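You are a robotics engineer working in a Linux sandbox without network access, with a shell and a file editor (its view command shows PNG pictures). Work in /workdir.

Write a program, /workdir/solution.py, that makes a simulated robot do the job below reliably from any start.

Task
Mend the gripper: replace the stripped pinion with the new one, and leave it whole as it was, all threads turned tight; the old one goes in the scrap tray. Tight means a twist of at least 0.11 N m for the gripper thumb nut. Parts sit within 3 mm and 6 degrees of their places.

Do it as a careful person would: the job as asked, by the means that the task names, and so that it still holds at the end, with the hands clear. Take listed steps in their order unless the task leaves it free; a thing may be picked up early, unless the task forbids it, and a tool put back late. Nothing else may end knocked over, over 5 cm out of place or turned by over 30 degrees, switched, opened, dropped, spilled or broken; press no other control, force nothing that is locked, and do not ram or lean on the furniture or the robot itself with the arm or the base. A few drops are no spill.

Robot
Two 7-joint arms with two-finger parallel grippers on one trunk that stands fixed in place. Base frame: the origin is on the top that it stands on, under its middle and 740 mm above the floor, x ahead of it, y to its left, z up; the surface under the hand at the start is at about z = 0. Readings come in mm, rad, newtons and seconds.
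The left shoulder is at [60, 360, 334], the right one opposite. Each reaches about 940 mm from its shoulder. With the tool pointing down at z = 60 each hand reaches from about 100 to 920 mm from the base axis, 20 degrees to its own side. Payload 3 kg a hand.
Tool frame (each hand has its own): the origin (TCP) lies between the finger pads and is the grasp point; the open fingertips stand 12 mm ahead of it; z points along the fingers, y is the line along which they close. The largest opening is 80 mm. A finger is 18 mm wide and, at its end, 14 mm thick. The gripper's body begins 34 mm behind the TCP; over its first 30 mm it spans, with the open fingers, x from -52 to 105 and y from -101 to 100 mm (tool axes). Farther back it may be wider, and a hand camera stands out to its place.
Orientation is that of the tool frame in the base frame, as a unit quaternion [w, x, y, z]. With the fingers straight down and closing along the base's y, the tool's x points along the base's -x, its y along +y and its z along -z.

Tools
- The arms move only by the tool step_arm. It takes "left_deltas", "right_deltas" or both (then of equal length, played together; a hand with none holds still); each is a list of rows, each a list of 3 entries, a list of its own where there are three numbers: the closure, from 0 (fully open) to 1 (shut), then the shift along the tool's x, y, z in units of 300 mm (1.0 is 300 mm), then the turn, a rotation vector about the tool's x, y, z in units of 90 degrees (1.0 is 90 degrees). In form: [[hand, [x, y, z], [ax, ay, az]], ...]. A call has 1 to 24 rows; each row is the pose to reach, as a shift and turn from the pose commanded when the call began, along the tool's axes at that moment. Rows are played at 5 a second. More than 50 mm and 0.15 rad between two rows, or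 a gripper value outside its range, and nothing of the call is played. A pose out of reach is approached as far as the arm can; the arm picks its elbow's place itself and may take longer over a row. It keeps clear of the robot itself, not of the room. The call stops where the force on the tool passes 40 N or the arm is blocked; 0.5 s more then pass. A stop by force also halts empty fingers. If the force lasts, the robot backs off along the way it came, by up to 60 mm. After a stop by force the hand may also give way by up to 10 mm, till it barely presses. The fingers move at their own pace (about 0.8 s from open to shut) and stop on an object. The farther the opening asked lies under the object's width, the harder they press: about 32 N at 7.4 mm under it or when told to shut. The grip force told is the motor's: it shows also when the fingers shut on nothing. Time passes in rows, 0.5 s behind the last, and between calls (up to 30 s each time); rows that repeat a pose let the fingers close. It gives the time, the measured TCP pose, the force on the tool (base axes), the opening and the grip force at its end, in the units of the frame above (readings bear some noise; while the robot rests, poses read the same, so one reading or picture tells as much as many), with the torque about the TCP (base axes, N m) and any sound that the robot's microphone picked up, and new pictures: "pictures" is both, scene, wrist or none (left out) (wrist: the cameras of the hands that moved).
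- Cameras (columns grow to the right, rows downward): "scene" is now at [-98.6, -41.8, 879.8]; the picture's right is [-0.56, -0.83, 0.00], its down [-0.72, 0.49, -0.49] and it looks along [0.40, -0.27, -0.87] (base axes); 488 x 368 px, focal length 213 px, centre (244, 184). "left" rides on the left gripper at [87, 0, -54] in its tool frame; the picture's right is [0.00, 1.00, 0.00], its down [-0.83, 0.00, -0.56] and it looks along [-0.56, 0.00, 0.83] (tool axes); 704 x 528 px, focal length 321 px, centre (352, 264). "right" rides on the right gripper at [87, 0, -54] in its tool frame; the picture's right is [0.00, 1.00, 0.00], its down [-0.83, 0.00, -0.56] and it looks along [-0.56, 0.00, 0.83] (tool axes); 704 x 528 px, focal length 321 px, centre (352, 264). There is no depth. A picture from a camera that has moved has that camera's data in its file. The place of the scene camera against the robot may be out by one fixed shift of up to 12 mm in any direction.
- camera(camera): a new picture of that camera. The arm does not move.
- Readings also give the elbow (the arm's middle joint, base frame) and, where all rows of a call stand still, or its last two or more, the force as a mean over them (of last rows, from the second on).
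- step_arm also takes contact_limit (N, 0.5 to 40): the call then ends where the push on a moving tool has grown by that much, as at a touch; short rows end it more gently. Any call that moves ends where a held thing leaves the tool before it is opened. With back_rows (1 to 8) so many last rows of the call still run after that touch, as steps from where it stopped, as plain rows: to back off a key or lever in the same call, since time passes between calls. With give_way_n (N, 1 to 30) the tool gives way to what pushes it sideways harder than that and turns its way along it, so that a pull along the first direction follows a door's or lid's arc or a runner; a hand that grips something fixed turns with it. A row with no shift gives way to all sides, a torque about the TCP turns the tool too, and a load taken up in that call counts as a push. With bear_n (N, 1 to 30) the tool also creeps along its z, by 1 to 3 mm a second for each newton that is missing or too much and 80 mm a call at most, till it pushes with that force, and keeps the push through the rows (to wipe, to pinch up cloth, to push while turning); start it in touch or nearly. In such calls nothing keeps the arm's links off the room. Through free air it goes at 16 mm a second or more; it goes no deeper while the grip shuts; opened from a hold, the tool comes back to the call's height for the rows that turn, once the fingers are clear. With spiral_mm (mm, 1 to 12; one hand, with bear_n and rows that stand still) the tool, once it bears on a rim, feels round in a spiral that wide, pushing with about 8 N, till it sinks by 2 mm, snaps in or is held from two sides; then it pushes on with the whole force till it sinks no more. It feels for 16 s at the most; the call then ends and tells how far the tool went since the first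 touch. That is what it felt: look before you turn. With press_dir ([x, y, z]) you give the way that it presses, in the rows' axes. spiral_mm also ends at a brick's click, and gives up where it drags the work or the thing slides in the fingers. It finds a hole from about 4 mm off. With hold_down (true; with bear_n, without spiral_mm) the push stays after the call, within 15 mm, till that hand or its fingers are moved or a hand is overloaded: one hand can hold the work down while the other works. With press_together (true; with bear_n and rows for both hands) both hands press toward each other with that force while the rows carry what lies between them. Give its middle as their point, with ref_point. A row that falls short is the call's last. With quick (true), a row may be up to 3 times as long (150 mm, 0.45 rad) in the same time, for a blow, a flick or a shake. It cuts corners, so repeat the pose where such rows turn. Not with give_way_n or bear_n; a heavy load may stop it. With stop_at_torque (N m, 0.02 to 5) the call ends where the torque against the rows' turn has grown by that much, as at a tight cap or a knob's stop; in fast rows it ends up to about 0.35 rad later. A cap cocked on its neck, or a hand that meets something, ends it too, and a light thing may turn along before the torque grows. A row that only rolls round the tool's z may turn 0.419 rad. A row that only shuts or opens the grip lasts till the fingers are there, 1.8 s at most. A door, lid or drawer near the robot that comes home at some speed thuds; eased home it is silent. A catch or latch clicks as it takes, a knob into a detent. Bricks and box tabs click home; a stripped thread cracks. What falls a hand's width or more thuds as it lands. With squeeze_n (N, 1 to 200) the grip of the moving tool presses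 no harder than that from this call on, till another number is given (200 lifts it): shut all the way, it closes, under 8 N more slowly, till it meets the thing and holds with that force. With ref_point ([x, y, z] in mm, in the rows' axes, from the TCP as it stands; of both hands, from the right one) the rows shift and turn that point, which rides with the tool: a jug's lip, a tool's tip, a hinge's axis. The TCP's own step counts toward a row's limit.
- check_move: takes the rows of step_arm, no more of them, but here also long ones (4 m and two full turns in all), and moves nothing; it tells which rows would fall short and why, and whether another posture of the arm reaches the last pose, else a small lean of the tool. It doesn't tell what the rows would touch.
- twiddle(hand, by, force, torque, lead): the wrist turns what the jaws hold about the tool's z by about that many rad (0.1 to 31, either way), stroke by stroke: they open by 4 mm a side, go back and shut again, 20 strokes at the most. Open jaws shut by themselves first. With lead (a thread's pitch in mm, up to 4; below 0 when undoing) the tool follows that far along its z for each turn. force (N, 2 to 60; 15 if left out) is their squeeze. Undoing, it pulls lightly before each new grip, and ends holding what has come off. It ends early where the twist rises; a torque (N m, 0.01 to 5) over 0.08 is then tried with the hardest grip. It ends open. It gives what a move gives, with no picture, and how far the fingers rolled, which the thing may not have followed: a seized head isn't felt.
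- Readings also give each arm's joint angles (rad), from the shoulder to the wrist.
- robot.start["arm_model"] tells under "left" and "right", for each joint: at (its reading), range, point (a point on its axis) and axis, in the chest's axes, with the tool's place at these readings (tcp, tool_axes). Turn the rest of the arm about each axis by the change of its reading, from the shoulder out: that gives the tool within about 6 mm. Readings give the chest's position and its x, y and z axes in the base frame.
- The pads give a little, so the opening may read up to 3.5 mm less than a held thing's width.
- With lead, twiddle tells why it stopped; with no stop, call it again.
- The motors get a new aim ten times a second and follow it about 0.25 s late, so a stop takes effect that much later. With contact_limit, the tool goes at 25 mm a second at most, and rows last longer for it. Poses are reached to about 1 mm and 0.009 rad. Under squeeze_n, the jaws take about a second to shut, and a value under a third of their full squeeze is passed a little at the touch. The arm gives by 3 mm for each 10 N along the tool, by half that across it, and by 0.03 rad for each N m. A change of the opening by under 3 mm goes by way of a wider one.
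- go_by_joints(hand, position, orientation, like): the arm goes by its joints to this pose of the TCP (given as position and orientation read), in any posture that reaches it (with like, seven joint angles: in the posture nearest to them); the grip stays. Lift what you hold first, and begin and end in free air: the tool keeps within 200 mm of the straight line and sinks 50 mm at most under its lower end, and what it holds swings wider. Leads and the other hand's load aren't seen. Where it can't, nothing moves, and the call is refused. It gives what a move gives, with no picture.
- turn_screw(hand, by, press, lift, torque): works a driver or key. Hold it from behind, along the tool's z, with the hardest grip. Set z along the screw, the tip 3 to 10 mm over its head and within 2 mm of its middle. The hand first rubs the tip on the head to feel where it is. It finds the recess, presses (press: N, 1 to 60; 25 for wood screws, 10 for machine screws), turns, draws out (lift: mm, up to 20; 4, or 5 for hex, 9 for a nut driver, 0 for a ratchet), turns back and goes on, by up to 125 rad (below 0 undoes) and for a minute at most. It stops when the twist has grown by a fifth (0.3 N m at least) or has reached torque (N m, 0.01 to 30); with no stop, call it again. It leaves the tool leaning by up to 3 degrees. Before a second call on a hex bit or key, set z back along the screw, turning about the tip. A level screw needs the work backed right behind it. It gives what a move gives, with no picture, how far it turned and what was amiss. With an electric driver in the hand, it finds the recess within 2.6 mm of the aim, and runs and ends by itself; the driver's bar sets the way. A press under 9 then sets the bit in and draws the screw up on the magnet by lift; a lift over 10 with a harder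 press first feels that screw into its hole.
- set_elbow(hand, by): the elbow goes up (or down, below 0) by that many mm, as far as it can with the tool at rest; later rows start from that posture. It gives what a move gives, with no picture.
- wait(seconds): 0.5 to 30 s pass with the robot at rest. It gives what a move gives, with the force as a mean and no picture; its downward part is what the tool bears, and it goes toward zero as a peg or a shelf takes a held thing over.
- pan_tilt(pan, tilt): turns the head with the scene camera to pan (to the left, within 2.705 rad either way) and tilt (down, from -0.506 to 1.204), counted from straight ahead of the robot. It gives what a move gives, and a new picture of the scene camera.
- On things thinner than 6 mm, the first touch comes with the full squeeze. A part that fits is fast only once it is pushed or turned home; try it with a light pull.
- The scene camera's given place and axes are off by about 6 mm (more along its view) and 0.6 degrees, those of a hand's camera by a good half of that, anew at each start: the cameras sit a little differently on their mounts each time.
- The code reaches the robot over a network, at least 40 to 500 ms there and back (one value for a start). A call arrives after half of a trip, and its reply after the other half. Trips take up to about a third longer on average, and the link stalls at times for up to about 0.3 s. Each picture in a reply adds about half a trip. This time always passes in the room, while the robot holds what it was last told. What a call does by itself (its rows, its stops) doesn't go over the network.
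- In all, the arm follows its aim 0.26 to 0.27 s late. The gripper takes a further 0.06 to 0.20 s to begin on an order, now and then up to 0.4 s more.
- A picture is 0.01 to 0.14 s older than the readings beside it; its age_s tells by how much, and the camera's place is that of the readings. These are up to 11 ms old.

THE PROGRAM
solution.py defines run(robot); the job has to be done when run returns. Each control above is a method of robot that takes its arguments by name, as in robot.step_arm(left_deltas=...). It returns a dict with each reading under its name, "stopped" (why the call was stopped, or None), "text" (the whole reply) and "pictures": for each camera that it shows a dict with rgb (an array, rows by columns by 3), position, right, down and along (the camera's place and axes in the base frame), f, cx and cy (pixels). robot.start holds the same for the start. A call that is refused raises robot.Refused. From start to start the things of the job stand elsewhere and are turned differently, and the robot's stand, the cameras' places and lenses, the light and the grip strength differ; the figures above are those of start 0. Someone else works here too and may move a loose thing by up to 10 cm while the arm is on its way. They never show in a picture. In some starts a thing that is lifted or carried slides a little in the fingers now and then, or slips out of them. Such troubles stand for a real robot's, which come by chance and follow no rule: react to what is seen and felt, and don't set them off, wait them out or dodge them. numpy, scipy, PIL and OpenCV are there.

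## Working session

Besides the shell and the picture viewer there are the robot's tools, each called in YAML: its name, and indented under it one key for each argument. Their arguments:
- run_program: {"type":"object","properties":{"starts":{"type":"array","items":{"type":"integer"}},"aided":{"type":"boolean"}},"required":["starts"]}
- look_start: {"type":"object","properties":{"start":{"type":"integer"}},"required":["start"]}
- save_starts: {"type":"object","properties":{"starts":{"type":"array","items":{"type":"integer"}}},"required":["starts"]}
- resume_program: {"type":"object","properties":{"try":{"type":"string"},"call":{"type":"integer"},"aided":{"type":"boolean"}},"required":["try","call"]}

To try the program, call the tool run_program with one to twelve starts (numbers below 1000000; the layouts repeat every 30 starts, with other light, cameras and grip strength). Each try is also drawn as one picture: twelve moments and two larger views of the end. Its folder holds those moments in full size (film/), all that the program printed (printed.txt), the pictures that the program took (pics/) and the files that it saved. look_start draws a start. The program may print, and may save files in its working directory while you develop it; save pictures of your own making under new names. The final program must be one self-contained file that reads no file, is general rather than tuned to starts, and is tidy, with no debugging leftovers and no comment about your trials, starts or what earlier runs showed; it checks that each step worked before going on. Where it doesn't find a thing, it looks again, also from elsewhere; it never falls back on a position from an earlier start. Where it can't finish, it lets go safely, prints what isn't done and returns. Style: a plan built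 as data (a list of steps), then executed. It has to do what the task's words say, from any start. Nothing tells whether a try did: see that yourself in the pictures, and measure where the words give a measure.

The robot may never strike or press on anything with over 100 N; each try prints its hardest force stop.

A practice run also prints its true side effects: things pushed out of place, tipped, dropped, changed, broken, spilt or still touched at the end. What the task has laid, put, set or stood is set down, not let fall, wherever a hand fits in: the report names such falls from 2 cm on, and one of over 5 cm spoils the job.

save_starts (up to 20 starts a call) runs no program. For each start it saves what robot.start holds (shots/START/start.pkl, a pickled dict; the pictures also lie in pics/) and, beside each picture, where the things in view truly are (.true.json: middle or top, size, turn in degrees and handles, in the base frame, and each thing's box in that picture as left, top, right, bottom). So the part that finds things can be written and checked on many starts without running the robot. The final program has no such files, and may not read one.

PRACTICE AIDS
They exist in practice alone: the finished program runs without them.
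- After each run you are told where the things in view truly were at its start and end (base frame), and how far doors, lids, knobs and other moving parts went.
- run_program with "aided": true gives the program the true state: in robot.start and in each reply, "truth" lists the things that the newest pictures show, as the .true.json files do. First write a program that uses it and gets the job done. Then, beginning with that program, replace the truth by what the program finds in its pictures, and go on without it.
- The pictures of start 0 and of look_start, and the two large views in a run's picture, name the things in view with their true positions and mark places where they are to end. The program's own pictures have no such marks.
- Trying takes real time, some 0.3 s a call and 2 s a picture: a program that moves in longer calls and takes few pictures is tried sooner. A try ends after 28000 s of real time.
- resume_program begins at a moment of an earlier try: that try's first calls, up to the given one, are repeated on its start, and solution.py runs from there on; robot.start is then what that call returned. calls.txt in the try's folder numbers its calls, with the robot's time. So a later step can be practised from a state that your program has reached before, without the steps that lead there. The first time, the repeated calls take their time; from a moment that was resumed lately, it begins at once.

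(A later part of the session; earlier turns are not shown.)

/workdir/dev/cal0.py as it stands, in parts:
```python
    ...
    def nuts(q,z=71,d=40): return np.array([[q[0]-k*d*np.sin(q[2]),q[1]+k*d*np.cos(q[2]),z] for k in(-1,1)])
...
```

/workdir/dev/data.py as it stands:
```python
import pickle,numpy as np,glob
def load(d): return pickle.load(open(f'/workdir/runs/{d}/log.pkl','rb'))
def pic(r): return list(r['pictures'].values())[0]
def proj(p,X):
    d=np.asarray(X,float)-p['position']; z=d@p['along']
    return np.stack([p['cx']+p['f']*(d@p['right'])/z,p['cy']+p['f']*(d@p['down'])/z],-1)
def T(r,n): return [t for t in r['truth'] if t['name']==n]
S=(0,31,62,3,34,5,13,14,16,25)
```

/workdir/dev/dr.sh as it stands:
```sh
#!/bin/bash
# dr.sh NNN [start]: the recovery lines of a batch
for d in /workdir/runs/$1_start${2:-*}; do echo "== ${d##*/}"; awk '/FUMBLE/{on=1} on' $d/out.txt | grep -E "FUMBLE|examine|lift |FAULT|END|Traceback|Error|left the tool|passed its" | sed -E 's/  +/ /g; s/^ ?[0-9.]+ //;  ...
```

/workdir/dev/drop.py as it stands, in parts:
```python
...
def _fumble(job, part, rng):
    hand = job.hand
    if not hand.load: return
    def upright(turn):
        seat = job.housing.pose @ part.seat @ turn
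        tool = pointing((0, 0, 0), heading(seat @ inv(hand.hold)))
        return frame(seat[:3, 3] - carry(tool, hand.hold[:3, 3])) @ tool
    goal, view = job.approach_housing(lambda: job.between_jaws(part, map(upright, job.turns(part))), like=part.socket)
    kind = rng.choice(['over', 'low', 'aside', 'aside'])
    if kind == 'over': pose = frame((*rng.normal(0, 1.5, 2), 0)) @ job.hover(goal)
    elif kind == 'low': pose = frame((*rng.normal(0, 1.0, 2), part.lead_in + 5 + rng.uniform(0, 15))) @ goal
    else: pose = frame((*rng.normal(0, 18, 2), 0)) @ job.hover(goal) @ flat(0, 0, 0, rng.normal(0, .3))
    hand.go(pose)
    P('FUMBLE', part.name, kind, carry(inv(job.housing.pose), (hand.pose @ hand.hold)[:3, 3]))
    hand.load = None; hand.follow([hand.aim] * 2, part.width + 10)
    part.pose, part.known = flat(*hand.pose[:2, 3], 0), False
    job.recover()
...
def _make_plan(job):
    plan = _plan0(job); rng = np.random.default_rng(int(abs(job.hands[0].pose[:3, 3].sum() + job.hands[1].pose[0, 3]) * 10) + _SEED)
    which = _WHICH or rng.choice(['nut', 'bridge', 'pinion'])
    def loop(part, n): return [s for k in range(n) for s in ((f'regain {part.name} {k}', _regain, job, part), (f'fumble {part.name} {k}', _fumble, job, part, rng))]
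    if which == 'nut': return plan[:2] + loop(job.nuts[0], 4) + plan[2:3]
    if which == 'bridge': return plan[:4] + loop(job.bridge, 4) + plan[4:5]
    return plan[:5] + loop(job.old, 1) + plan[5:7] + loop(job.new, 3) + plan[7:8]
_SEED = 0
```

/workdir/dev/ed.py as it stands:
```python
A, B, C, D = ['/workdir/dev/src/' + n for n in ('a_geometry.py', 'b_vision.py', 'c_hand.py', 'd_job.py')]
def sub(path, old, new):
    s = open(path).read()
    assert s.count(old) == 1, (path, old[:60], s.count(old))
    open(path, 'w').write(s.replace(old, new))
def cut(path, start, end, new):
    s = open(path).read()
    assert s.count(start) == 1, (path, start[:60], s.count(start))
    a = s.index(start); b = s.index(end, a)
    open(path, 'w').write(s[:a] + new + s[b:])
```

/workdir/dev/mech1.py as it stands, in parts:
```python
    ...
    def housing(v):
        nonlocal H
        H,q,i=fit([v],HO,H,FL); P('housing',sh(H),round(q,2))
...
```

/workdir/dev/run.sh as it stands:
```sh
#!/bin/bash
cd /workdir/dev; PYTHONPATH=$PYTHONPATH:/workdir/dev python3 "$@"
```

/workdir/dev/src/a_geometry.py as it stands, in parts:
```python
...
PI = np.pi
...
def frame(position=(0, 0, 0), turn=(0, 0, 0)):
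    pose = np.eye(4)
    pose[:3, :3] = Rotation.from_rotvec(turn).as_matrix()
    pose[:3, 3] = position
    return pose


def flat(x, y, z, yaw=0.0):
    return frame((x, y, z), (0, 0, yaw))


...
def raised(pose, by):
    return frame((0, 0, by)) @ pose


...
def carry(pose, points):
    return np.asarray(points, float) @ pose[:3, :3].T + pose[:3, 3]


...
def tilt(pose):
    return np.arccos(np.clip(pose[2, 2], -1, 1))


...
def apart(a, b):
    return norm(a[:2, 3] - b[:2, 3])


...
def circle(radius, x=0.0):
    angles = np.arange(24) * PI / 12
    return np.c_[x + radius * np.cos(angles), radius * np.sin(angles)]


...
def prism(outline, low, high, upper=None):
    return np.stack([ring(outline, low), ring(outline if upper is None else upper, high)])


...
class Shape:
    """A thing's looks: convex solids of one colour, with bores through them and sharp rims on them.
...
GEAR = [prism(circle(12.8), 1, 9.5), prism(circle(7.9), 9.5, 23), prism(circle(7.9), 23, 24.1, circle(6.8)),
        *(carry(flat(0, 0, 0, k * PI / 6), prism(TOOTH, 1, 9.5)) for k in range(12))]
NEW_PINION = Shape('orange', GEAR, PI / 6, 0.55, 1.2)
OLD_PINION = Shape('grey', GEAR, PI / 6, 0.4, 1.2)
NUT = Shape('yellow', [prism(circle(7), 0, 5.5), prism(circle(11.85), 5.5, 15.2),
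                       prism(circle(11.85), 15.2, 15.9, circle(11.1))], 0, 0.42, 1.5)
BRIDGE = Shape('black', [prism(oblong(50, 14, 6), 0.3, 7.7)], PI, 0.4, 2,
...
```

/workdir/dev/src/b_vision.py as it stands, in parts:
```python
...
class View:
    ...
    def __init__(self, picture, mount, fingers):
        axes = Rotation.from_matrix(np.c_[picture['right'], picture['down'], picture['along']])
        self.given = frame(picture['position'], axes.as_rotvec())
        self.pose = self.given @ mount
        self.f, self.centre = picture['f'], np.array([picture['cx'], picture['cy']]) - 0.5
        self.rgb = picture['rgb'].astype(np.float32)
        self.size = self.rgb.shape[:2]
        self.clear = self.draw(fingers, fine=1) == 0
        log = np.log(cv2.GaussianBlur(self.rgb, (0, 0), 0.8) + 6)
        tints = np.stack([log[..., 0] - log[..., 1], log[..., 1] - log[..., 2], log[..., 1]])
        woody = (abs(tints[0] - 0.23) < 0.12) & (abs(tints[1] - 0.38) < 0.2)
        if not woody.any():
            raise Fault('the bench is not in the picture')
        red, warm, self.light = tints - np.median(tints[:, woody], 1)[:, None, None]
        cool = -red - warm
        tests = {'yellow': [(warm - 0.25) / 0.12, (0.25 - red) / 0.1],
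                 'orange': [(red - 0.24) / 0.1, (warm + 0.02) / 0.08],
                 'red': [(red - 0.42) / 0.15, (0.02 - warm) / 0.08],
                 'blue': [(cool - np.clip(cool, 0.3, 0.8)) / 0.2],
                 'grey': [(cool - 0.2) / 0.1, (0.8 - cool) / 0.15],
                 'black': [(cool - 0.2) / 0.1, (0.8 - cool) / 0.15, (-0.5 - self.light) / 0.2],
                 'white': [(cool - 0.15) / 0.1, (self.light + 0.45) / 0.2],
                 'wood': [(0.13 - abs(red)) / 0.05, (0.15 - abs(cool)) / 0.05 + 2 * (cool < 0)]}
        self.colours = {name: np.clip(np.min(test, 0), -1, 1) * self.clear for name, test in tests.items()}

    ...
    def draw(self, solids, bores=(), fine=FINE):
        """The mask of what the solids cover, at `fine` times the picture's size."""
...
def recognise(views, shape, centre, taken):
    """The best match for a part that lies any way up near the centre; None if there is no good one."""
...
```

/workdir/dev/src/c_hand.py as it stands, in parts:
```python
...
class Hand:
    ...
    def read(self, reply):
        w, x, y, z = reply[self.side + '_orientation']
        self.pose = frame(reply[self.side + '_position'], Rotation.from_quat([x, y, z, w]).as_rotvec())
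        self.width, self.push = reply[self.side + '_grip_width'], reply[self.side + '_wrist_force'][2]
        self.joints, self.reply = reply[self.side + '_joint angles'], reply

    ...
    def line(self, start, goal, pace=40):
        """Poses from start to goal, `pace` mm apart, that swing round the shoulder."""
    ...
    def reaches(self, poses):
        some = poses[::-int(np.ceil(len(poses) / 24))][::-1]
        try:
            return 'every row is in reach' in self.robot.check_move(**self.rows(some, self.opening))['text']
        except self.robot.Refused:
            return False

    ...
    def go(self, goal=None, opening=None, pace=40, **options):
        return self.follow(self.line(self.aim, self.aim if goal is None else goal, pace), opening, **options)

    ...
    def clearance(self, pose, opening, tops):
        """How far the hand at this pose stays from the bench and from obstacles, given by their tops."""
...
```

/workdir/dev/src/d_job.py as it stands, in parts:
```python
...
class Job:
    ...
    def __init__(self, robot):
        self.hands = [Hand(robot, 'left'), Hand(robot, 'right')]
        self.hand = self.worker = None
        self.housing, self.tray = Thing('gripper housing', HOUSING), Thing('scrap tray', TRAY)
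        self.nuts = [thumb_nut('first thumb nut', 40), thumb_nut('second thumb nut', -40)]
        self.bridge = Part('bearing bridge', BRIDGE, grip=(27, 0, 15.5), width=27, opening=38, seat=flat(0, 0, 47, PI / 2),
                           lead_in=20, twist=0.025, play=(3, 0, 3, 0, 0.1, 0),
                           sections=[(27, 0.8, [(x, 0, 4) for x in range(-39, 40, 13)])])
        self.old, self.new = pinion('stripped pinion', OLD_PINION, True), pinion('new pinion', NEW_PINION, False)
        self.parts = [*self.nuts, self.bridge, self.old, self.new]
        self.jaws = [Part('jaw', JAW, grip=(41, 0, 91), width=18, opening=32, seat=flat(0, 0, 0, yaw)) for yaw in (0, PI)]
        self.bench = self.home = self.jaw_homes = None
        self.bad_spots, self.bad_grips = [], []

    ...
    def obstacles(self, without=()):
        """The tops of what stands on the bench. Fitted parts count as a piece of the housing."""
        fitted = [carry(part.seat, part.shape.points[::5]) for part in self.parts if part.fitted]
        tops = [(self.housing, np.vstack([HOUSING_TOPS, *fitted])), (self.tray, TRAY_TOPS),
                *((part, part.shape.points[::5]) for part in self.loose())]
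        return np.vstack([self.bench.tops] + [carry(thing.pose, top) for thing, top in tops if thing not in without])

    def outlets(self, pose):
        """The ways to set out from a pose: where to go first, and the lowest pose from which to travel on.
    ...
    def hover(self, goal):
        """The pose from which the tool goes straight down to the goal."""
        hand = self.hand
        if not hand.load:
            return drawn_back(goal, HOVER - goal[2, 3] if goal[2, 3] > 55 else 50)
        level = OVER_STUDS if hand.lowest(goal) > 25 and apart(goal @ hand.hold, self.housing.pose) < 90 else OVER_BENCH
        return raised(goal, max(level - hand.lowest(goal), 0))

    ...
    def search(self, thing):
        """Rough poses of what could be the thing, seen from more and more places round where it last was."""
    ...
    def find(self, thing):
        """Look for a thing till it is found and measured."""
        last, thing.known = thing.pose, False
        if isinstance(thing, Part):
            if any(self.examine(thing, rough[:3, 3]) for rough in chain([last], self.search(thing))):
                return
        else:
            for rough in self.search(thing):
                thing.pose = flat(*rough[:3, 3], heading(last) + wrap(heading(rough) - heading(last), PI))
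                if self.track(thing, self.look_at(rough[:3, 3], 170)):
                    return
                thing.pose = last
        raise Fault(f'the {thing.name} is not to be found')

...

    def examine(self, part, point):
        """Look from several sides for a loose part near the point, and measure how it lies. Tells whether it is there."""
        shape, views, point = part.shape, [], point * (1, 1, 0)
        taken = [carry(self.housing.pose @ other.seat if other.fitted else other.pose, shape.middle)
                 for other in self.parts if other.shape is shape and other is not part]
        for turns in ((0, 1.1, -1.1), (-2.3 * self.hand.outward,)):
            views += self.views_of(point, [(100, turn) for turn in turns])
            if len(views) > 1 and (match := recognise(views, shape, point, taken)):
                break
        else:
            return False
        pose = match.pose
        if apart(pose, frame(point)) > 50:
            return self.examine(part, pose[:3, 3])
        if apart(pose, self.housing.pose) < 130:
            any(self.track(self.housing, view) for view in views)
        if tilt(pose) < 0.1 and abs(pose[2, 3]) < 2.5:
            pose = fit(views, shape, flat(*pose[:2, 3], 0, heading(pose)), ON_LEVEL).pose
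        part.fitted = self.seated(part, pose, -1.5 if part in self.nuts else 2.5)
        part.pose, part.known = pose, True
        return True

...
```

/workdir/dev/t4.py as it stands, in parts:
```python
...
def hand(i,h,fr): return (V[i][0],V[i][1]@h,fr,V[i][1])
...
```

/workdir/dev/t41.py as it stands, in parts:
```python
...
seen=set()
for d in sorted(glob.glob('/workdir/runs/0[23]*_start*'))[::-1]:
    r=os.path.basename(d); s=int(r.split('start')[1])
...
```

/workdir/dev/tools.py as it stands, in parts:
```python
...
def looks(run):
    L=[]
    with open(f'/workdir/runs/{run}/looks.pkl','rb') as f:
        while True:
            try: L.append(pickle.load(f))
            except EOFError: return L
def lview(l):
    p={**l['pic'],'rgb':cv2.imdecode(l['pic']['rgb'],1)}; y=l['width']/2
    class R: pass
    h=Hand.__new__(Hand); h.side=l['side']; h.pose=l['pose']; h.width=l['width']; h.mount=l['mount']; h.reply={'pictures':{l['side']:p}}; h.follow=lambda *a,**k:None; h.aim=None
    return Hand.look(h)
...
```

View /tmp/m1.png

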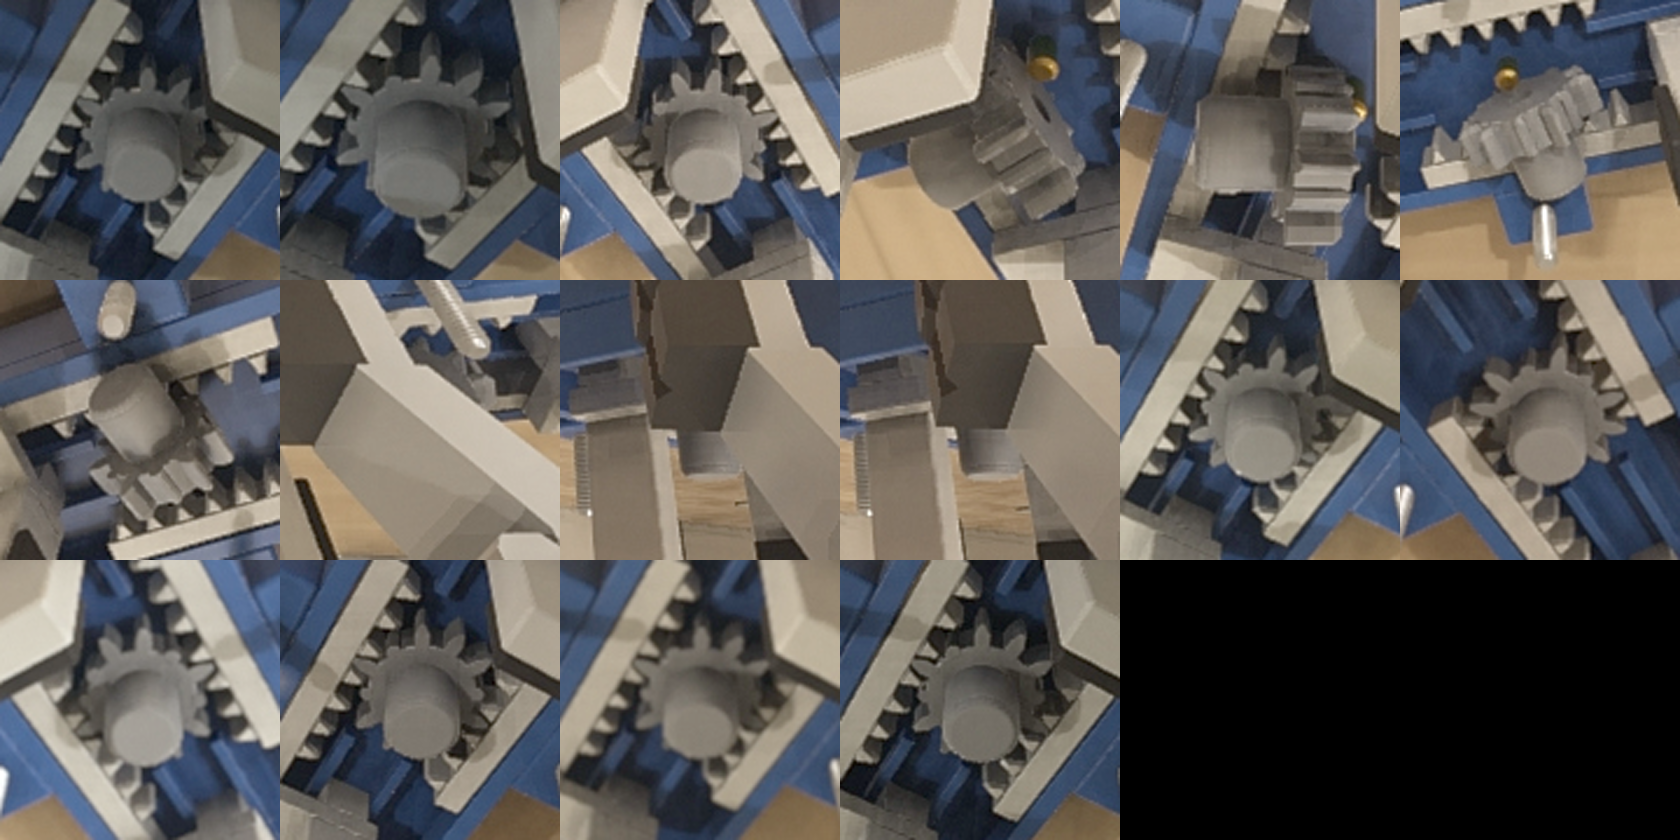

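```bash
cd /workdir/dev; W=150 ./dr.sh 030 5 | head -8; cat > t44.py <<'E'
from tools import *
import os
# lightness of the old pinion wherever it is seen
for d in sorted(glob.glob('/workdir/runs/029_start*')+glob.glob('/workdir/runs/031_start*')):
    r=os.path.basename(d); out=[]
    for l in looks(r):
        t=[t for t in l['truth'] if t['name']=='stripped pinion']; b=[t for t in l['truth'] if t['name']=='bearing bridge']
        if not t or l['load'] or t[0]['tilt']>5 or l['pose'][2,3]>200 or (b and norm(np.subtract(b[0]['centre'],t[0]['centre']))<40): continue
        v=lview(l); c=np.array(t[0]['centre'],float)
        m=v.draw([carry(flat(*c[:2],c[2]-12),s) for s in (prism(circle(11),5,9.5),prism(circle(6.5),9.5,23))],fine=1)>0
        m&=v.clear
        if m.sum()<100: continue
        out.append('%s %s'%('seat' if c[2]>30 else 'tray' if c[2]>14 else 'bench',np.percentile(v.light[m],[50,90,98]).round(2)))
        if len(out)>3: break
    print(r,*out)
E
./run.sh t44.py
```

```text
== 030_start5
c337 FUMBLE stripped pinion over [ 0.7 3.4 108.9]
c362 ex -> False q0.14 #28 (276.5 35.7 0.0 y-0.0 t0) err[-14.5 -8.3 -41. ] y14 T79 rel[ 5. -14. 53.] 
c391 ex -> False q0.18 #35 (276.5 35.7 0.0 y-0.0 t0) err[-14.5 -8.3 -41. ] y14 T79 rel[ 5. -14. 53.] 
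c438 ex -> False q0.14 #49 (276.5 35.7 0.0 y-0.0 t0) err[-14.5 -8.3 -41. ] y14 T79 rel[ 5. -13. 53.] 
c456 ex -> False q0.25 #55 (276.5 35.7 0.0 y-0.0 t0) err[-14.5 -8.3 -41. ] y14 T79 rel[ 5. -13. 53.] 
c570 ex -> False q0.23 #67 (276.5 35.7 0.0 y-0.0 t0) err[-14.5 -8.3 -41. ] y14 T79 rel[ 5. -13. 53.] 
c570 ex -> False q0.23 #67 (276.5 35.7 0.0 y-0.0 t0) err[-14.5 -8.3 -41. ] y14 T79 rel[ 5. -13. 53.] 
029_start60 seat [-0.37 -0.08 -0.05] bench [-0.23 -0.04  0.03] bench [-0.09  0.14  0.17] bench [-0.33  0.01  0.08]
029_start63
029_start68 seat [-0.61  0.07  0.12] seat [-0.51 -0.26  0.23] seat [-0.19  0.22  0.27] seat [-0.66 -0.25  0.19]
029_start73 seat [-0.36 -0.05 -0.03] tray [-0.32  0.02  0.04] tray [-0.9  -0.39 -0.21] tray [-0.44  0.07  0.08]
029_start75 seat [-0.34 -0.05 -0.03] bench [-0.3  -0.06 -0.05] bench [-0.24  0.13  0.14] bench [-0.52  0.07  0.08]
029_start77 seat [-0.32 -0.05 -0.01] tray [-0.61 -0.21 -0.17] tray [-0.7  -0.27 -0.2 ] tray [-0.73 -0.34 -0.07]
029_start79 seat [-0.31  0.04  0.06] tray [-0.25  0.07  0.1 ] tray [-0.3   0.02  0.05] tray [-0.29  0.03  0.05]
029_start82 seat [-0.44 -0.22  0.08] seat [-0.3  -0.06 -0.02] tray [-0.22  0.08  0.08] tray [0.09 0.19 0.2 ]
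029_start86 seat [-0.38 -0.1  -0.09] bench [-0.34 -0.04 -0.02] bench [-0.5   0.03  0.04] tray [-0.57 -0.11 -0.1 ]
029_start87 seat [-0.35 -0.09  0.  ] tray [-0.47 -0.14 -0.11] tray [-0.59 -0.19 -0.16] tray [-0.59 -0.21 -0.17]
031_start31 seat [-0.35 -0.04 -0.01] tray [-0.23  0.06  0.07] tray [-0.61 -0.24 -0.17] tray [-0.57  0.06  0.07]
031_start33 seat [-0.25  0.03  0.04] tray [-0.19  0.11  0.12] tray [-0.34 -0.02 -0.01] tray [-0.15 -0.09 -0.07]
031_start36 seat [-0.28  0.03  0.05] tray [-0.23  0.05  0.07] tray [-0.26  0.03  0.06] tray [-0.26  0.03  0.05]
031_start38 seat [-0.46 -0.06  0.03] seat [-0.32 -0.07 -0.04] tray [-0.75 -0.5  -0.17] tray [-0.82 -0.42 -0.28]
031_start45 seat [-0.36  0.24  0.32] seat [-0.33 -0.06 -0.02] bench [-0.43 -0.33 -0.25] bench [-0.57 -0.09  0.1 ]
031_start57 seat [-0.75 -0.2  -0.01] seat [-0.35 -0.11 -0.06] tray [-0.53 -0.2  -0.17] tray [-0.71 -0.42 -0.25]
```

```bash
cd /workdir/dev; cat > t45.py <<'E'
from tools import *
L={l['n']:l for l in looks('030_start5')}
def steel(v,th):
    v.colours['grey']=np.minimum(v.colours['grey'],np.clip((th-v.light)/0.12,-1,1)*v.clear); return v
for ns in ((25,26,27),(25,26,27,28),(32,33,34),(46,47,48)):
    t=[t for t in L[ns[0]]['truth'] if t['name']=='stripped pinion']
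    if not t: print(ns,'none'); continue
    t=t[0]
    for th in (9,0.2,0.1,0.0,-0.1):
        vs=[steel(lview(L[n]),th) for n in ns]
        OLD_PINION.fair=-1
        m=recognise(vs,OLD_PINION,np.array([276.5,35.7,0]),[])
        print(ns,th,round(m.quality,2),carry(m.pose,OLD_PINION.middle)-t['centre'],round(np.degrees(tilt(m.pose))),t['tilt'])
E
./run.sh t45.py
```

```text
(25, 26, 27) 9 0.19 [ 3.2   0.26 -4.13] 20 79
(25, 26, 27) 0.2 0.23 [-0.47 -0.31  0.7 ] 82 79
(25, 26, 27) 0.1 0.23 [-0.1  -0.39  0.45] 88 79
(25, 26, 27) 0.0 0.23 [-0.1  -0.13  0.11] 86 79
(25, 26, 27) -0.1 0.24 [ 0.04  0.13 -0.18] 85 79
(25, 26, 27, 28) 9 0.13 [ 2.46 -0.14 -4.  ] 18 79
(25, 26, 27, 28) 0.2 0.14 [-3.57 -0.48  5.44] 16 79
(25, 26, 27, 28) 0.1 0.17 [ 3.01  0.23 -4.  ] 23 79
(25, 26, 27, 28) 0.0 0.18 [-2.02  0.25  2.88] 92 79
(25, 26, 27, 28) -0.1 0.18 [-1.98  0.31  2.77] 92 79
(32, 33, 34) 9 0.18 [-17.47  30.97   5.08] 10 79
(32, 33, 34) 0.2 0.2 [-15.62  34.69  -6.68] 146 79
(32, 33, 34) 0.1 0.26 [-13.76  23.29  -0.19] 90 79
(32, 33, 34) 0.0 0.32 [-11.03  25.85  -1.84] 90 79
(32, 33, 34) -0.1 0.32 [-11.06  25.81  -1.86] 90 79
(46, 47, 48) 9 0.19 [ 0.43 -1.54 -0.15] 75 79
(46, 47, 48) 0.2 0.17 [-3.72 -6.3   1.77] 61 79
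(46, 47, 48) 0.1 0.21 [-7.27  1.91  0.94] 125 79
(46, 47, 48) 0.0 0.2 [-4.64 -0.46  6.97] 12 79
(46, 47, 48) -0.1 0.18 [-7.    1.59  0.82] 125 79
```

```bash
cd /workdir/dev; cat > e36.py <<'E'
from ed import *
sub(A, "OLD_PINION = Shape('grey', GEAR, PI / 6, 0.4, 1.2)\n", "OLD_PINION = Shape('grey', GEAR, PI / 6, 0.4, 1.2)\nOLD_PINION_AMONG_RACKS = Shape('dim', GEAR, PI / 6, 0.15, 1.2)\n")
sub(B, """                 'black': [""", """                 'dim': [(cool - 0.2) / 0.1, (0.8 - cool) / 0.15, -self.light / 0.12],
                 'black': [""")
sub(D, """                return
        else:
            for rough in self.search(thing):""", """                return
            if thing is self.old and self.examine(thing, self.housing.pose[:3, 3], OLD_PINION_AMONG_RACKS):
                return
        else:
            for rough in self.search(thing):""")
sub(D, "    def examine(self, part, point):", "    def examine(self, part, point, looks=None):")
sub(D, "shape, views, point = part.shape, [], point * (1, 1, 0)", "shape, views, point = looks or part.shape, [], point * (1, 1, 0)")
E
./run.sh e36.py; cat > t46.py <<'E'
from tools import *
import os
for d in sorted(glob.glob('/workdir/runs/0[23]*_start*')):
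    r=os.path.basename(d); S=[]
    if not os.path.exists(d+'/looks.pkl') or r<'027': continue
    for l in looks(r):
        t=[t for t in l['truth'] if t['name']=='stripped pinion']; b=[t for t in l['truth'] if t['name']=='bearing bridge']
        if not t or l['load'] or t[0]['centre'][2]<30 or t[0]['tilt']>5 or l['pose'][2,3]>200 or (b and norm(np.subtract(b[0]['centre'],t[0]['centre']))<50): continue
        if norm(l['pose'][:2,3]-t[0]['centre'][:2])<90: S.append((l,t[0]))
    if len(S)<3: continue
    for sh in (OLD_PINION,OLD_PINION_AMONG_RACKS):
        m=recognise([lview(l) for l,_ in S[:3]],sh,np.array(S[0][1]['centre'],float),[])
        print(r,sh.colour,m and (round(m.quality,2),carry(m.pose,sh.middle)-S[0][1]['centre'],round(np.degrees(tilt(m.pose)))))
E
./run.sh t46.py
```

```text
029_start68 grey None
029_start68 dim (np.float64(0.32), array([-0.  , -1.41, -0.3 ]), 12)
030_start1 grey None
030_start1 dim (np.float64(0.36), array([-0.19,  0.31,  1.22]), 3)
```

```bash
cd /workdir/dev; python3 - <<'E'
s=open('drop.py').read()
a=s.index("    kind = rng.choice("); b=s.index("    hand.go(pose)")
s=s[:a]+"""    kind = rng.choice(['over', 'low', 'lane', 'lane', 'lane'])
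    if kind == 'over': pose = frame((*rng.normal(0, 1.5, 2), 0)) @ job.hover(goal)
    elif kind == 'low': pose = frame((*rng.normal(0, 1.0, 2), part.lead_in * rng.uniform(0.5, 1.3))) @ goal
    else:
        out = job.outlets(hand.aim)[-2:]
        gate = min(out, key=lambda o: apart(o[0], hand.aim) if part in job.nuts else apart(o[0], job.housing.pose) * (-1 if part is job.bridge else rng.normal()))[0]
        pose = frame((gate - hand.aim)[:3, 3] * rng.uniform(0.1, 0.75)) @ hand.aim
        if hand.clearance(pose, hand.held, job.obstacles()) < 6 or not hand.reaches(hand.line(hand.aim, pose)): pose = hand.aim
    if kind == 'low': pose = raised(pose, max(part.lead_in + 2 - (pose[2, 3] - goal[2, 3]), 0))
"""+s[b:]
s=s.replace("loop(job.old, 1) + plan[5:7] + loop(job.new, 3) + plan[7:8]","loop(job.old, 2) + plan[5:6] + loop(job.new, 2) + plan[6:7]")
s=s.replace("if which == 'nut': return plan[:2] + loop(job.nuts[0], 4) + plan[2:3]","if which == 'nut': return plan[:2] + loop(job.nuts[0], 4) + [plan[8]]")
s=s.replace("loop(job.bridge, 4) + plan[4:5]","loop(job.bridge, 4) + [plan[7]]")
open('drop.py','w').write(s)
E
./b.sh dbg.py drop.py; sed -n '/^def make_plan/,/retreat)]/p' src/d_job.py
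```

```text
1757 solution.py
def make_plan(job):
    first, second = job.nuts
    return [('find the things on the bench', job.survey),
            ('note how the gripper stands', job.note_state),
            ('take off the first thumb nut', job.remove, first),
            ('take off the second thumb nut', job.remove, second),
            ('take off the bearing bridge', job.remove, job.bridge),
            ('put the stripped pinion in the scrap tray', job.scrap, job.old),
            ('put in the new pinion', job.mesh, job.new),
            ('put on the bearing bridge', job.install, job.bridge),
            ('screw on the first thumb nut', job.run_down, first),
            ('screw on the second thumb nut', job.run_down, second),
            ('tighten the first thumb nut', job.tighten, first),
            ('tighten the second thumb nut', job.tighten, second),
            ('leave the jaws as they were', job.restore),
            ('check the mended gripper', job.inspect),
            ('take the hands away', job.retreat)]
```

run_program:
  starts: [0,1,2,5,6,7,8,9,10,12]
  aided: true

```text
start 0: the program ran to its end; ended at 685 s after 495 calls; force stops 0; side effects: none; picture: runs/032_start0/film.png
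truly, at the start (base frame, mm): gripper housing middle [319.0, -293.0, 33.0], turned -58.0 degrees; gripper jaw middle [319.0, -309.0, 65.0], turned -58.0 degrees; gripper jaw middle [319.0, -277.0, 65.0], turned 122.0 degrees; pinion middle [313.0, -39.0, 12.0], turned 91.0 degrees; bearing bridge middle [319.0, -293.0, 51.0], turned -58.0 degrees; gripper thumb nut middle [285.0, -314.0, 63.0], turned -58.0 degrees; gripper thumb nut middle [353.0, -272.0, 63.0], turned -58.0 degrees; stripped pinion middle [319.0, -293.0, 48.0], turned -58.0 degrees; grip scrap tray top [344.0, -510.0, 4.0], turned -80.0 degrees; gripper leaflet middle [579.0, -127.0, 133.0], turned -93.0 degrees; scrap tray middle [344.0, -510.0, 12.0], turned -80.0 degrees; pinion board middle [384.0, 56.0, 7.0], turned -117.0 degrees
truly, at the end (base frame, mm): gripper housing middle [316.0, -289.0, 33.0], turned -49.0 degrees; gripper jaw middle [319.0, -305.0, 65.0], turned -49.0 degrees; gripper jaw middle [313.0, -275.0, 65.0], turned 131.0 degrees; pinion middle [313.0, -39.0, 12.0], turned 91.0 degrees; bearing bridge middle [316.0, -289.0, 51.0], turned -49.0 degrees; gripper thumb nut middle [246.0, -317.0, 8.0], turned 12.0 degrees; gripper thumb nut middle [346.0, -263.0, 63.0], turned -49.0 degrees; stripped pinion middle [316.0, -289.0, 48.0], turned -49.0 degrees; grip scrap tray top [344.0, -510.0, 4.0], turned -80.0 degrees; gripper leaflet middle [579.0, -127.0, 133.0], turned -93.0 degrees; scrap tray middle [344.0, -510.0, 12.0], turned -80.0 degrees
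Could not regain first thumb nut 2: the first thumb nut does not come out
Could not regain first thumb nut 3: the first thumb nut cannot be picked up
Could not regain first thumb nut 3: the first thumb nut cannot be picked up
Could not regain first thumb nut 3: the first thumb nut cannot be picked up
Could not regain first thumb nut 3: the first thumb nut cannot be picked up
Could not regain first thumb nut 3: the first thumb nut cannot be picked up
Not done: regain first thumb nut 3; fumble first thumb nut 3; screw on the first thumb nut

start 1: the program ran to its end; ended at 1248 s after 694 calls; force stops 0; side effects: none; picture: runs/032_start1/film.png
truly, at the start (base frame, mm): gripper housing middle [302.0, -53.0, 33.0], turned -117.0 degrees; gripper jaw middle [288.0, -62.0, 65.0], turned -117.0 degrees; gripper jaw middle [315.0, -45.0, 65.0], turned 63.0 degrees; pinion middle [140.0, -175.0, 12.0], turned 50.0 degrees; bearing bridge middle [302.0, -53.0, 51.0], turned -117.0 degrees; gripper thumb nut middle [266.0, -35.0, 63.0], turned -117.0 degrees; gripper thumb nut middle [337.0, -72.0, 63.0], turned -117.0 degrees; grip scrap tray top [262.0, -230.0, 4.0], turned -164.0 degrees; gripper leaflet middle [493.0, -269.0, 133.0], turned -90.0 degrees; scrap tray middle [262.0, -230.0, 12.0], turned -164.0 degrees; pinion board middle [290.0, 132.0, 7.0], turned -110.0 degrees
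truly, at the end (base frame, mm): gripper housing middle [300.0, -53.0, 33.0], turned -113.0 degrees; gripper jaw middle [289.0, -59.0, 65.0], turned -114.0 degrees; gripper jaw middle [311.0, -46.0, 65.0], turned 67.0 degrees; pinion middle [140.0, -175.0, 12.0], turned 50.0 degrees; bearing bridge middle [444.0, 165.0, 4.0], turned -113.0 degrees; gripper thumb nut middle [430.0, 76.0, 8.0], turned 46.0 degrees; gripper thumb nut middle [157.0, -94.0, 8.0], turned 30.0 degrees; stripped pinion middle [217.0, 55.0, 11.0], turned -113.0 degrees; grip scrap tray top [262.0, -230.0, 4.0], turned -164.0 degrees
Could not take off the bearing bridge: the fingers met something on their way down
Could not regain stripped pinion 1: the fingers did not close on the stripped pinion
Could not regain stripped pinion 1: the fingers did not close on the stripped pinion
Could not regain stripped pinion 1: the fingers did not close on the stripped pinion
Could not regain stripped pinion 1: the fingers did not close on the stripped pinion
Could not regain stripped pinion 1: the fingers did not close on the stripped pinion
Not done: regain stripped pinion 1; fumble stripped pinion 1; put the stripped pinion in the scrap tray; regain new pinion 0; fumble new pinion 0; regain new pinion 1; fumble new pinion 1; put in the new pinion

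start 2: the program ran to its end; ended at 717 s after 510 calls; force stops 0; side effects: none; picture: runs/032_start2/film.png
truly, at the start (base frame, mm): gripper housing middle [309.0, -117.0, 33.0], turned -106.0 degrees; gripper jaw middle [297.0, -128.0, 65.0], turned -106.0 degrees; gripper jaw middle [320.0, -107.0, 65.0], turned 74.0 degrees; pinion middle [324.0, 54.0, 12.0], turned 74.0 degrees; bearing bridge middle [309.0, -117.0, 51.0], turned -106.0 degrees; gripper thumb nut middle [270.0, -106.0, 63.0], turned -106.0 degrees; gripper thumb nut middle [347.0, -128.0, 63.0], turned -106.0 degrees; stripped pinion middle [309.0, -117.0, 48.0], turned -106.0 degrees; grip scrap tray top [146.0, -136.0, 4.0], turned -8.0 degrees; gripper leaflet middle [553.0, -140.0, 133.0], turned -92.0 degrees; pinion board middle [344.0, 151.0, 7.0], turned -100.0 degrees
truly, at the end (base frame, mm): gripper housing middle [310.0, -126.0, 33.0], turned -109.0 degrees; gripper jaw middle [298.0, -135.0, 65.0], turned -109.0 degrees; gripper jaw middle [321.0, -115.0, 65.0], turned 70.0 degrees; pinion middle [324.0, 54.0, 12.0], turned 74.0 degrees; bearing bridge middle [310.0, -126.0, 51.0], turned -109.0 degrees; gripper thumb nut middle [272.0, -113.0, 63.0], turned 24.0 degrees; gripper thumb nut middle [348.0, -139.0, 63.0], turned -109.0 degrees; stripped pinion middle [310.0, -126.0, 48.0], turned -109.0 degrees; grip scrap tray top [146.0, -136.0, 4.0], turned -8.0 degrees; scrap tray middle [146.0, -136.0, 12.0], turned -8.0 degrees; gripper leaflet middle [553.0, -140.0, 133.0], turned -92.0 degrees; pinion board middle [344.0, 151.0, 7.0], turned -100.0 degrees
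Could not screw on the first thumb nut: the first thumb nut does not come out
The gripper is mended, and the stripped pinion is in the scrap tray.

start 5: the program crashed; ended at 536 s after 382 calls; force stops 0; side effects: none; picture: runs/032_start5/film.png
truly, at the start (base frame, mm): gripper housing middle [281.0, 36.0, 33.0], turned -87.0 degrees; gripper jaw middle [274.0, 22.0, 65.0], turned -87.0 degrees; gripper jaw middle [288.0, 50.0, 65.0], turned 93.0 degrees; pinion middle [451.0, 9.0, 12.0], turned 89.0 degrees; bearing bridge middle [281.0, 36.0, 51.0], turned -87.0 degrees; grip scrap tray top [295.0, -174.0, 4.0], turned -60.0 degrees; gripper leaflet middle [599.0, 38.0, 133.0], turned -92.0 degrees; pinion board middle [407.0, 287.0, 7.0], turned -103.0 degrees
truly, at the end (base frame, mm): gripper housing middle [280.0, 35.0, 33.0], turned -75.0 degrees; gripper jaw middle [276.0, 21.0, 65.0], turned -75.0 degrees; gripper jaw middle [285.0, 49.0, 65.0], turned 104.0 degrees; pinion middle [451.0, 9.0, 12.0], turned 89.0 degrees; bearing bridge middle [236.0, 210.0, 4.0], turned -45.0 degrees; gripper thumb nut middle [430.0, 136.0, 8.0], turned -24.0 degrees; gripper thumb nut middle [416.0, -90.0, 8.0], turned 67.0 degrees; stripped pinion middle [287.0, 53.0, 54.0], turned -78.0 degrees; grip scrap tray top [295.0, -174.0, 4.0], turned -60.0 degrees; scrap tray middle [295.0, -174.0, 12.0], turned -60.0 degrees; gripper leaflet middle [599.0, 38.0, 133.0], turned -92.0 degrees; pinion board middle [407.0, 287.0, 7.0], turned -103.0 degrees
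Traceback (most recent call last):
  File "solution.py", line 1719, in run
    _run(_Robot(robot)); P('END', 'drift', _ps(inv(_job.home) @ _job.housing.pose) if _job.home is not None else '')
    ~~~~^^^^^^^^^^^^^^^
  File "solution.py", line 1556, in run
    if attempt(robot, *step):
       ~~~~~~~^^^^^^^^^^^^^^
  File "solution.py", line 1698, in attempt
    action(*arguments)
    ~~~~~~^^^^^^^^^^^^
  File "solution.py", line 1724, in _regain
    job.locate(part); job.use(job.worker)
    ~~~~~~~~~~^^^^^^
  File "solution.py", line 958, in locate
    self.find(part)
    ~~~~~~~~~^^^^^^
  File "solution.py", line 1600, in g
    try: r = f(self, *a, **k)
             ~^^^^^^^^^^^^^^^
  File "solution.py", line 944, in find
    if thing is self.old and self.examine(thing, self.housing.pose[:3, 3], OLD_PINION_AMONG_RACKS):
                             ~~~~~~~~~~~~^^^^^^^^^^^^^^^^^^^^^^^^^^^^^^^^^^^^^^^^^^^^^^^^^^^^^^^^^
  File "solution.py", line 1602, in g
    if after: P(('' if before else head) + ' ->', _s(r), after(self, *a))
                                                         ~~~~~^^^^^^^^^^
TypeError: <lambda>() takes 3 positional arguments but 4 were given

start 6: the program ran to its end; ended at 756 s after 488 calls; force stops 0; side effects: none; picture: runs/032_start6/film.png
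truly, at the start (base frame, mm): gripper housing middle [248.0, 20.0, 33.0], turned -105.0 degrees; gripper jaw middle [237.0, 9.0, 65.0], turned -105.0 degrees; gripper jaw middle [260.0, 31.0, 65.0], turned 75.0 degrees; pinion middle [374.0, 96.0, 12.0], turned -120.0 degrees; bearing bridge middle [248.0, 20.0, 51.0], turned -105.0 degrees; grip scrap tray top [331.0, -148.0, 4.0], turned 80.0 degrees; gripper leaflet middle [605.0, -72.0, 133.0], turned -82.0 degrees; pinion board middle [363.0, 233.0, 7.0], turned -75.0 degrees; scrap tray middle [331.0, -148.0, 12.0], turned 80.0 degrees
truly, at the end (base frame, mm): gripper housing middle [251.0, 21.0, 33.0], turned -98.0 degrees; gripper jaw middle [241.0, 9.0, 65.0], turned -97.0 degrees; gripper jaw middle [260.0, 34.0, 65.0], turned 82.0 degrees; pinion middle [374.0, 96.0, 12.0], turned -120.0 degrees; bearing bridge middle [346.0, -16.0, 14.0], turned 132.0 degrees; gripper thumb nut middle [430.0, -30.0, 8.0], turned -23.0 degrees; gripper thumb nut middle [431.0, 45.0, 8.0], turned 43.0 degrees; stripped pinion middle [251.0, 21.0, 48.0], turned -99.0 degrees; grip scrap tray top [331.0, -148.0, 4.0], turned 80.0 degrees; pinion board middle [363.0, 233.0, 7.0], turned -75.0 degrees
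Could not regain bearing bridge 1: a pose was out of reach
Could not regain bearing bridge 2: the bearing bridge cannot be picked up
Could not regain bearing bridge 2: the bearing bridge cannot be picked up
Could not regain bearing bridge 2: the bearing bridge cannot be picked up
Could not regain bearing bridge 2: the bearing bridge cannot be picked up
Could not regain bearing bridge 2: the bearing bridge cannot be picked up
Not done: regain bearing bridge 2; fumble bearing bridge 2; regain bearing bridge 3; fumble bearing bridge 3; put on the bearing bridge

start 7: the program ran to its end; ended at 722 s after 598 calls; force stops 0; side effects: none; picture: runs/032_start7/film.png
truly, at the start (base frame, mm): gripper housing middle [337.0, 62.0, 33.0], turned -112.0 degrees; gripper jaw middle [325.0, 52.0, 65.0], turned -112.0 degrees; gripper jaw middle [350.0, 71.0, 65.0], turned 68.0 degrees; pinion middle [147.0, 83.0, 12.0], turned -45.0 degrees; bearing bridge middle [337.0, 62.0, 51.0], turned -112.0 degrees; grip scrap tray top [255.0, -108.0, 4.0], turned -30.0 degrees; gripper leaflet middle [555.0, 12.0, 133.0], turned -89.0 degrees; pinion board middle [301.0, 231.0, 7.0], turned -115.0 degrees
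truly, at the end (base frame, mm): gripper housing middle [337.0, 72.0, 33.0], turned -110.0 degrees; gripper jaw middle [325.0, 63.0, 65.0], turned -110.0 degrees; gripper jaw middle [348.0, 82.0, 65.0], turned 70.0 degrees; pinion middle [147.0, 83.0, 12.0], turned -45.0 degrees; bearing bridge middle [337.0, 72.0, 51.0], turned -110.0 degrees; gripper thumb nut middle [299.0, 86.0, 63.0], turned -57.0 degrees; gripper thumb nut middle [374.0, 59.0, 63.0], turned -110.0 degrees; stripped pinion middle [337.0, 72.0, 48.0], turned -111.0 degrees; grip scrap tray top [255.0, -108.0, 4.0], turned -30.0 degrees; pinion board middle [301.0, 231.0, 7.0], turned -115.0 degrees; scrap tray middle [255.0, -108.0, 12.0], turned -30.0 degrees; gripper leaflet middle [555.0, 12.0, 133.0], turned -89.0 degrees
Could not regain first thumb nut 1: the first thumb nut does not come out
Could not regain first thumb nut 2: the first thumb nut does not come out
The gripper is mended, and the stripped pinion is in the scrap tray.

start 8: the program ran to its end; ended at 736 s after 535 calls; force stops 0; side effects: none; picture: runs/032_start8/film.png
truly, at the start (base frame, mm): gripper housing middle [333.0, -118.0, 33.0], turned -81.0 degrees; gripper jaw middle [327.0, -133.0, 65.0], turned -81.0 degrees; gripper jaw middle [338.0, -104.0, 65.0], turned 99.0 degrees; pinion middle [278.0, 67.0, 20.0], turned 168.0 degrees; bearing bridge middle [333.0, -118.0, 51.0], turned -81.0 degrees; gripper thumb nut middle [293.0, -125.0, 63.0], turned -81.0 degrees; gripper thumb nut middle [372.0, -112.0, 63.0], turned -81.0 degrees; gripper leaflet middle [540.0, -232.0, 133.0], turned -91.0 degrees; scrap tray middle [255.0, -387.0, 12.0], turned -68.0 degrees; pinion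 board middle [313.0, 97.0, 7.0], turned -100.0 degrees
truly, at the end (base frame, mm): gripper housing middle [333.0, -113.0, 33.0], turned -71.0 degrees; gripper jaw middle [330.0, -128.0, 65.0], turned -71.0 degrees; gripper jaw middle [336.0, -98.0, 65.0], turned 108.0 degrees; pinion middle [278.0, 67.0, 20.0], turned 168.0 degrees; bearing bridge middle [333.0, -113.0, 51.0], turned -71.0 degrees; gripper thumb nut middle [295.0, -126.0, 63.0], turned -123.0 degrees; gripper thumb nut middle [371.0, -99.0, 63.0], turned -71.0 degrees; stripped pinion middle [333.0, -113.0, 48.0], turned -71.0 degrees; grip scrap tray top [255.0, -387.0, 4.0], turned -68.0 degrees; pinion board middle [313.0, 97.0, 7.0], turned -100.0 degrees; gripper leaflet middle [540.0, -232.0, 133.0], turned -91.0 degrees; scrap tray middle [255.0, -387.0, 12.0], turned -68.0 degrees
Could not regain first thumb nut 1: the first thumb nut does not come out
Could not fumble first thumb nut 2: the first thumb nut slipped out of the fingers
The gripper is mended, and the stripped pinion is in the scrap tray.

start 9: the program ran to its end; ended at 752 s after 434 calls; force stops 0; side effects: none; picture: runs/032_start9/film.png
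truly, at the start (base frame, mm): gripper housing middle [285.0, 74.0, 33.0], turned -132.0 degrees; gripper jaw middle [270.0, 70.0, 65.0], turned -132.0 degrees; gripper jaw middle [300.0, 79.0, 65.0], turned 48.0 degrees; pinion middle [471.0, 136.0, 12.0], turned -60.0 degrees; bearing bridge middle [285.0, 74.0, 51.0], turned -132.0 degrees; grip scrap tray top [326.0, -187.0, 4.0], turned -99.0 degrees; gripper leaflet middle [616.0, 54.0, 133.0], turned -87.0 degrees; pinion board middle [400.0, 300.0, 7.0], turned -97.0 degrees; scrap tray middle [326.0, -187.0, 12.0], turned -99.0 degrees
truly, at the end (base frame, mm): gripper housing middle [285.0, 73.0, 33.0], turned -121.0 degrees; gripper jaw middle [271.0, 65.0, 65.0], turned -121.0 degrees; gripper jaw middle [302.0, 84.0, 65.0], turned 59.0 degrees; pinion middle [471.0, 136.0, 12.0], turned -60.0 degrees; bearing bridge middle [298.0, 95.0, 51.0], turned 58.0 degrees; gripper thumb nut middle [385.0, -47.0, 8.0], turned 71.0 degrees; stripped pinion middle [286.0, 73.0, 48.0], turned -112.0 degrees; grip scrap tray top [326.0, -187.0, 4.0], turned -99.0 degrees; pinion board middle [400.0, 300.0, 7.0], turned -97.0 degrees
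Could not regain bearing bridge 1: the fingers met something on their way down
Could not regain bearing bridge 1: the fingers met something on their way down
Could not regain bearing bridge 1: the bearing bridge cannot be picked up
Could not regain bearing bridge 1: the bearing bridge cannot be picked up
Could not regain bearing bridge 1: the bearing bridge cannot be picked up
Not done: regain bearing bridge 1; fumble bearing bridge 1; regain bearing bridge 2; fumble bearing bridge 2; regain bearing bridge 3; fumble bearing bridge 3; put on the bearing bridge

start 10: the program ran to its end; ended at 1429 s after 1173 calls; force stops 0; side effects: none; picture: runs/032_start10/film.png
truly, at the start (base frame, mm): gripper housing middle [329.0, 56.0, 33.0], turned -73.0 degrees; gripper jaw middle [325.0, 41.0, 65.0], turned -73.0 degrees; gripper jaw middle [333.0, 71.0, 65.0], turned 107.0 degrees; pinion middle [197.0, 106.0, 12.0], turned -105.0 degrees; bearing bridge middle [329.0, 56.0, 51.0], turned -73.0 degrees; grip scrap tray top [292.0, -160.0, 4.0], turned -57.0 degrees; gripper leaflet middle [547.0, 37.0, 133.0], turned -86.0 degrees; pinion board middle [296.0, 337.0, 7.0], turned -79.0 degrees
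truly, at the end (base frame, mm): gripper housing middle [329.0, 58.0, 33.0], turned -53.0 degrees; gripper jaw middle [329.0, 44.0, 65.0], turned -53.0 degrees; gripper jaw middle [327.0, 73.0, 65.0], turned 127.0 degrees; pinion middle [197.0, 106.0, 12.0], turned -105.0 degrees; bearing bridge middle [237.0, 193.0, 4.0], turned -113.0 degrees; gripper thumb nut middle [220.0, -46.0, 8.0], turned 22.0 degrees; gripper thumb nut middle [386.0, 226.0, 8.0], turned 72.0 degrees; stripped pinion middle [329.0, 58.0, 48.0], turned -56.0 degrees; grip scrap tray top [292.0, -160.0, 4.0], turned -57.0 degrees
Could not regain bearing bridge 2: the bearing bridge cannot be stood upright
Could not regain bearing bridge 2: the bearing bridge cannot be stood upright
Could not regain bearing bridge 2: the bearing bridge cannot be stood upright
Could not regain bearing bridge 2: the bearing bridge cannot be stood upright
Could not regain bearing bridge 2: the bearing bridge cannot be stood upright
Not done: regain bearing bridge 2; fumble bearing bridge 2; regain bearing bridge 3; fumble bearing bridge 3; put on the bearing bridge

start 12: the program ran to its end; ended at 849 s after 1030 calls; force stops 0; side effects: none; picture: runs/032_start12/film.png
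truly, at the start (base frame, mm): gripper housing middle [305.0, -65.0, 33.0], turned -104.0 degrees; gripper jaw middle [294.0, -76.0, 65.0], turned -104.0 degrees; gripper jaw middle [316.0, -54.0, 65.0], turned 76.0 degrees; pinion middle [105.0, -154.0, 12.0], turned -27.0 degrees; bearing bridge middle [305.0, -65.0, 51.0], turned -104.0 degrees; gripper thumb nut middle [266.0, -55.0, 63.0], turned -104.0 degrees; gripper thumb nut middle [344.0, -75.0, 63.0], turned -104.0 degrees; grip scrap tray top [265.0, -397.0, 4.0], turned -103.0 degrees; gripper leaflet middle [503.0, -140.0, 133.0], turned -92.0 degrees; scrap tray middle [265.0, -397.0, 12.0], turned -103.0 degrees; pinion board middle [302.0, 141.0, 7.0], turned -108.0 degrees
truly, at the end (base frame, mm): gripper housing middle [307.0, -62.0, 33.0], turned -99.0 degrees; gripper jaw middle [297.0, -74.0, 65.0], turned -100.0 degrees; gripper jaw middle [316.0, -50.0, 65.0], turned 81.0 degrees; pinion middle [105.0, -154.0, 12.0], turned -27.0 degrees; bearing bridge middle [307.0, -62.0, 51.0], turned -99.0 degrees; gripper thumb nut middle [219.0, 60.0, 8.0], turned -159.0 degrees; gripper thumb nut middle [346.0, -68.0, 63.0], turned -99.0 degrees; stripped pinion middle [307.0, -62.0, 48.0], turned -98.0 degrees; grip scrap tray top [265.0, -397.0, 4.0], turned -103.0 degrees; pinion board middle [305.0, 149.0, 7.0], turned -108.0 degrees; gripper leaflet middle [503.0, -140.0, 133.0], turned -92.0 degrees
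Could not regain first thumb nut 1: the fingers met something on their way down
Could not regain first thumb nut 1: the fingers met something on their way down
Could not regain first thumb nut 1: the arm finds no way up
Could not free the hand: the arm finds no way up
Could not free the hand: the arm finds no way up
Could not free the hand: the arm finds no way up
Could not fumble first thumb nut 1: the hand cannot reach into the housing
Could not free the hand: the arm finds no way up
Could not free the hand: the arm finds no way up
Could not free the hand: the arm finds no way up
Could not regain first thumb nut 2: the arm finds no way up
Could not free the hand: the arm finds no way up
Could not free the hand: the arm finds no way up
Could not free the hand: the arm finds no way up
Could not regain first thumb nut 2: the arm finds no way up
Could not free the hand: the arm finds no way up
Could not free the hand: the arm finds no way up
Could not free the hand: the arm finds no way up
Could not regain first thumb nut 2: the arm finds no way up
Could not free the hand: the arm finds no way up
Could not free the hand: the arm finds no way up
Could not free the hand: the arm finds no way up
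Could not regain first thumb nut 2: the arm finds no way up
Could not free the hand: the arm finds no way up
Could not free the hand: the arm finds no way up
Could not free the hand: the arm finds no way up
Could not regain first thumb nut 2: the arm finds no way up
Could not free the hand: the arm finds no way up
Could not free the hand: the arm finds no way up
Could not free the hand: the arm finds no way up
Not done: regain first thumb nut 2; fumble first thumb nut 2; regain first thumb nut 3; fumble first thumb nut 3; screw on the first thumb nut
```

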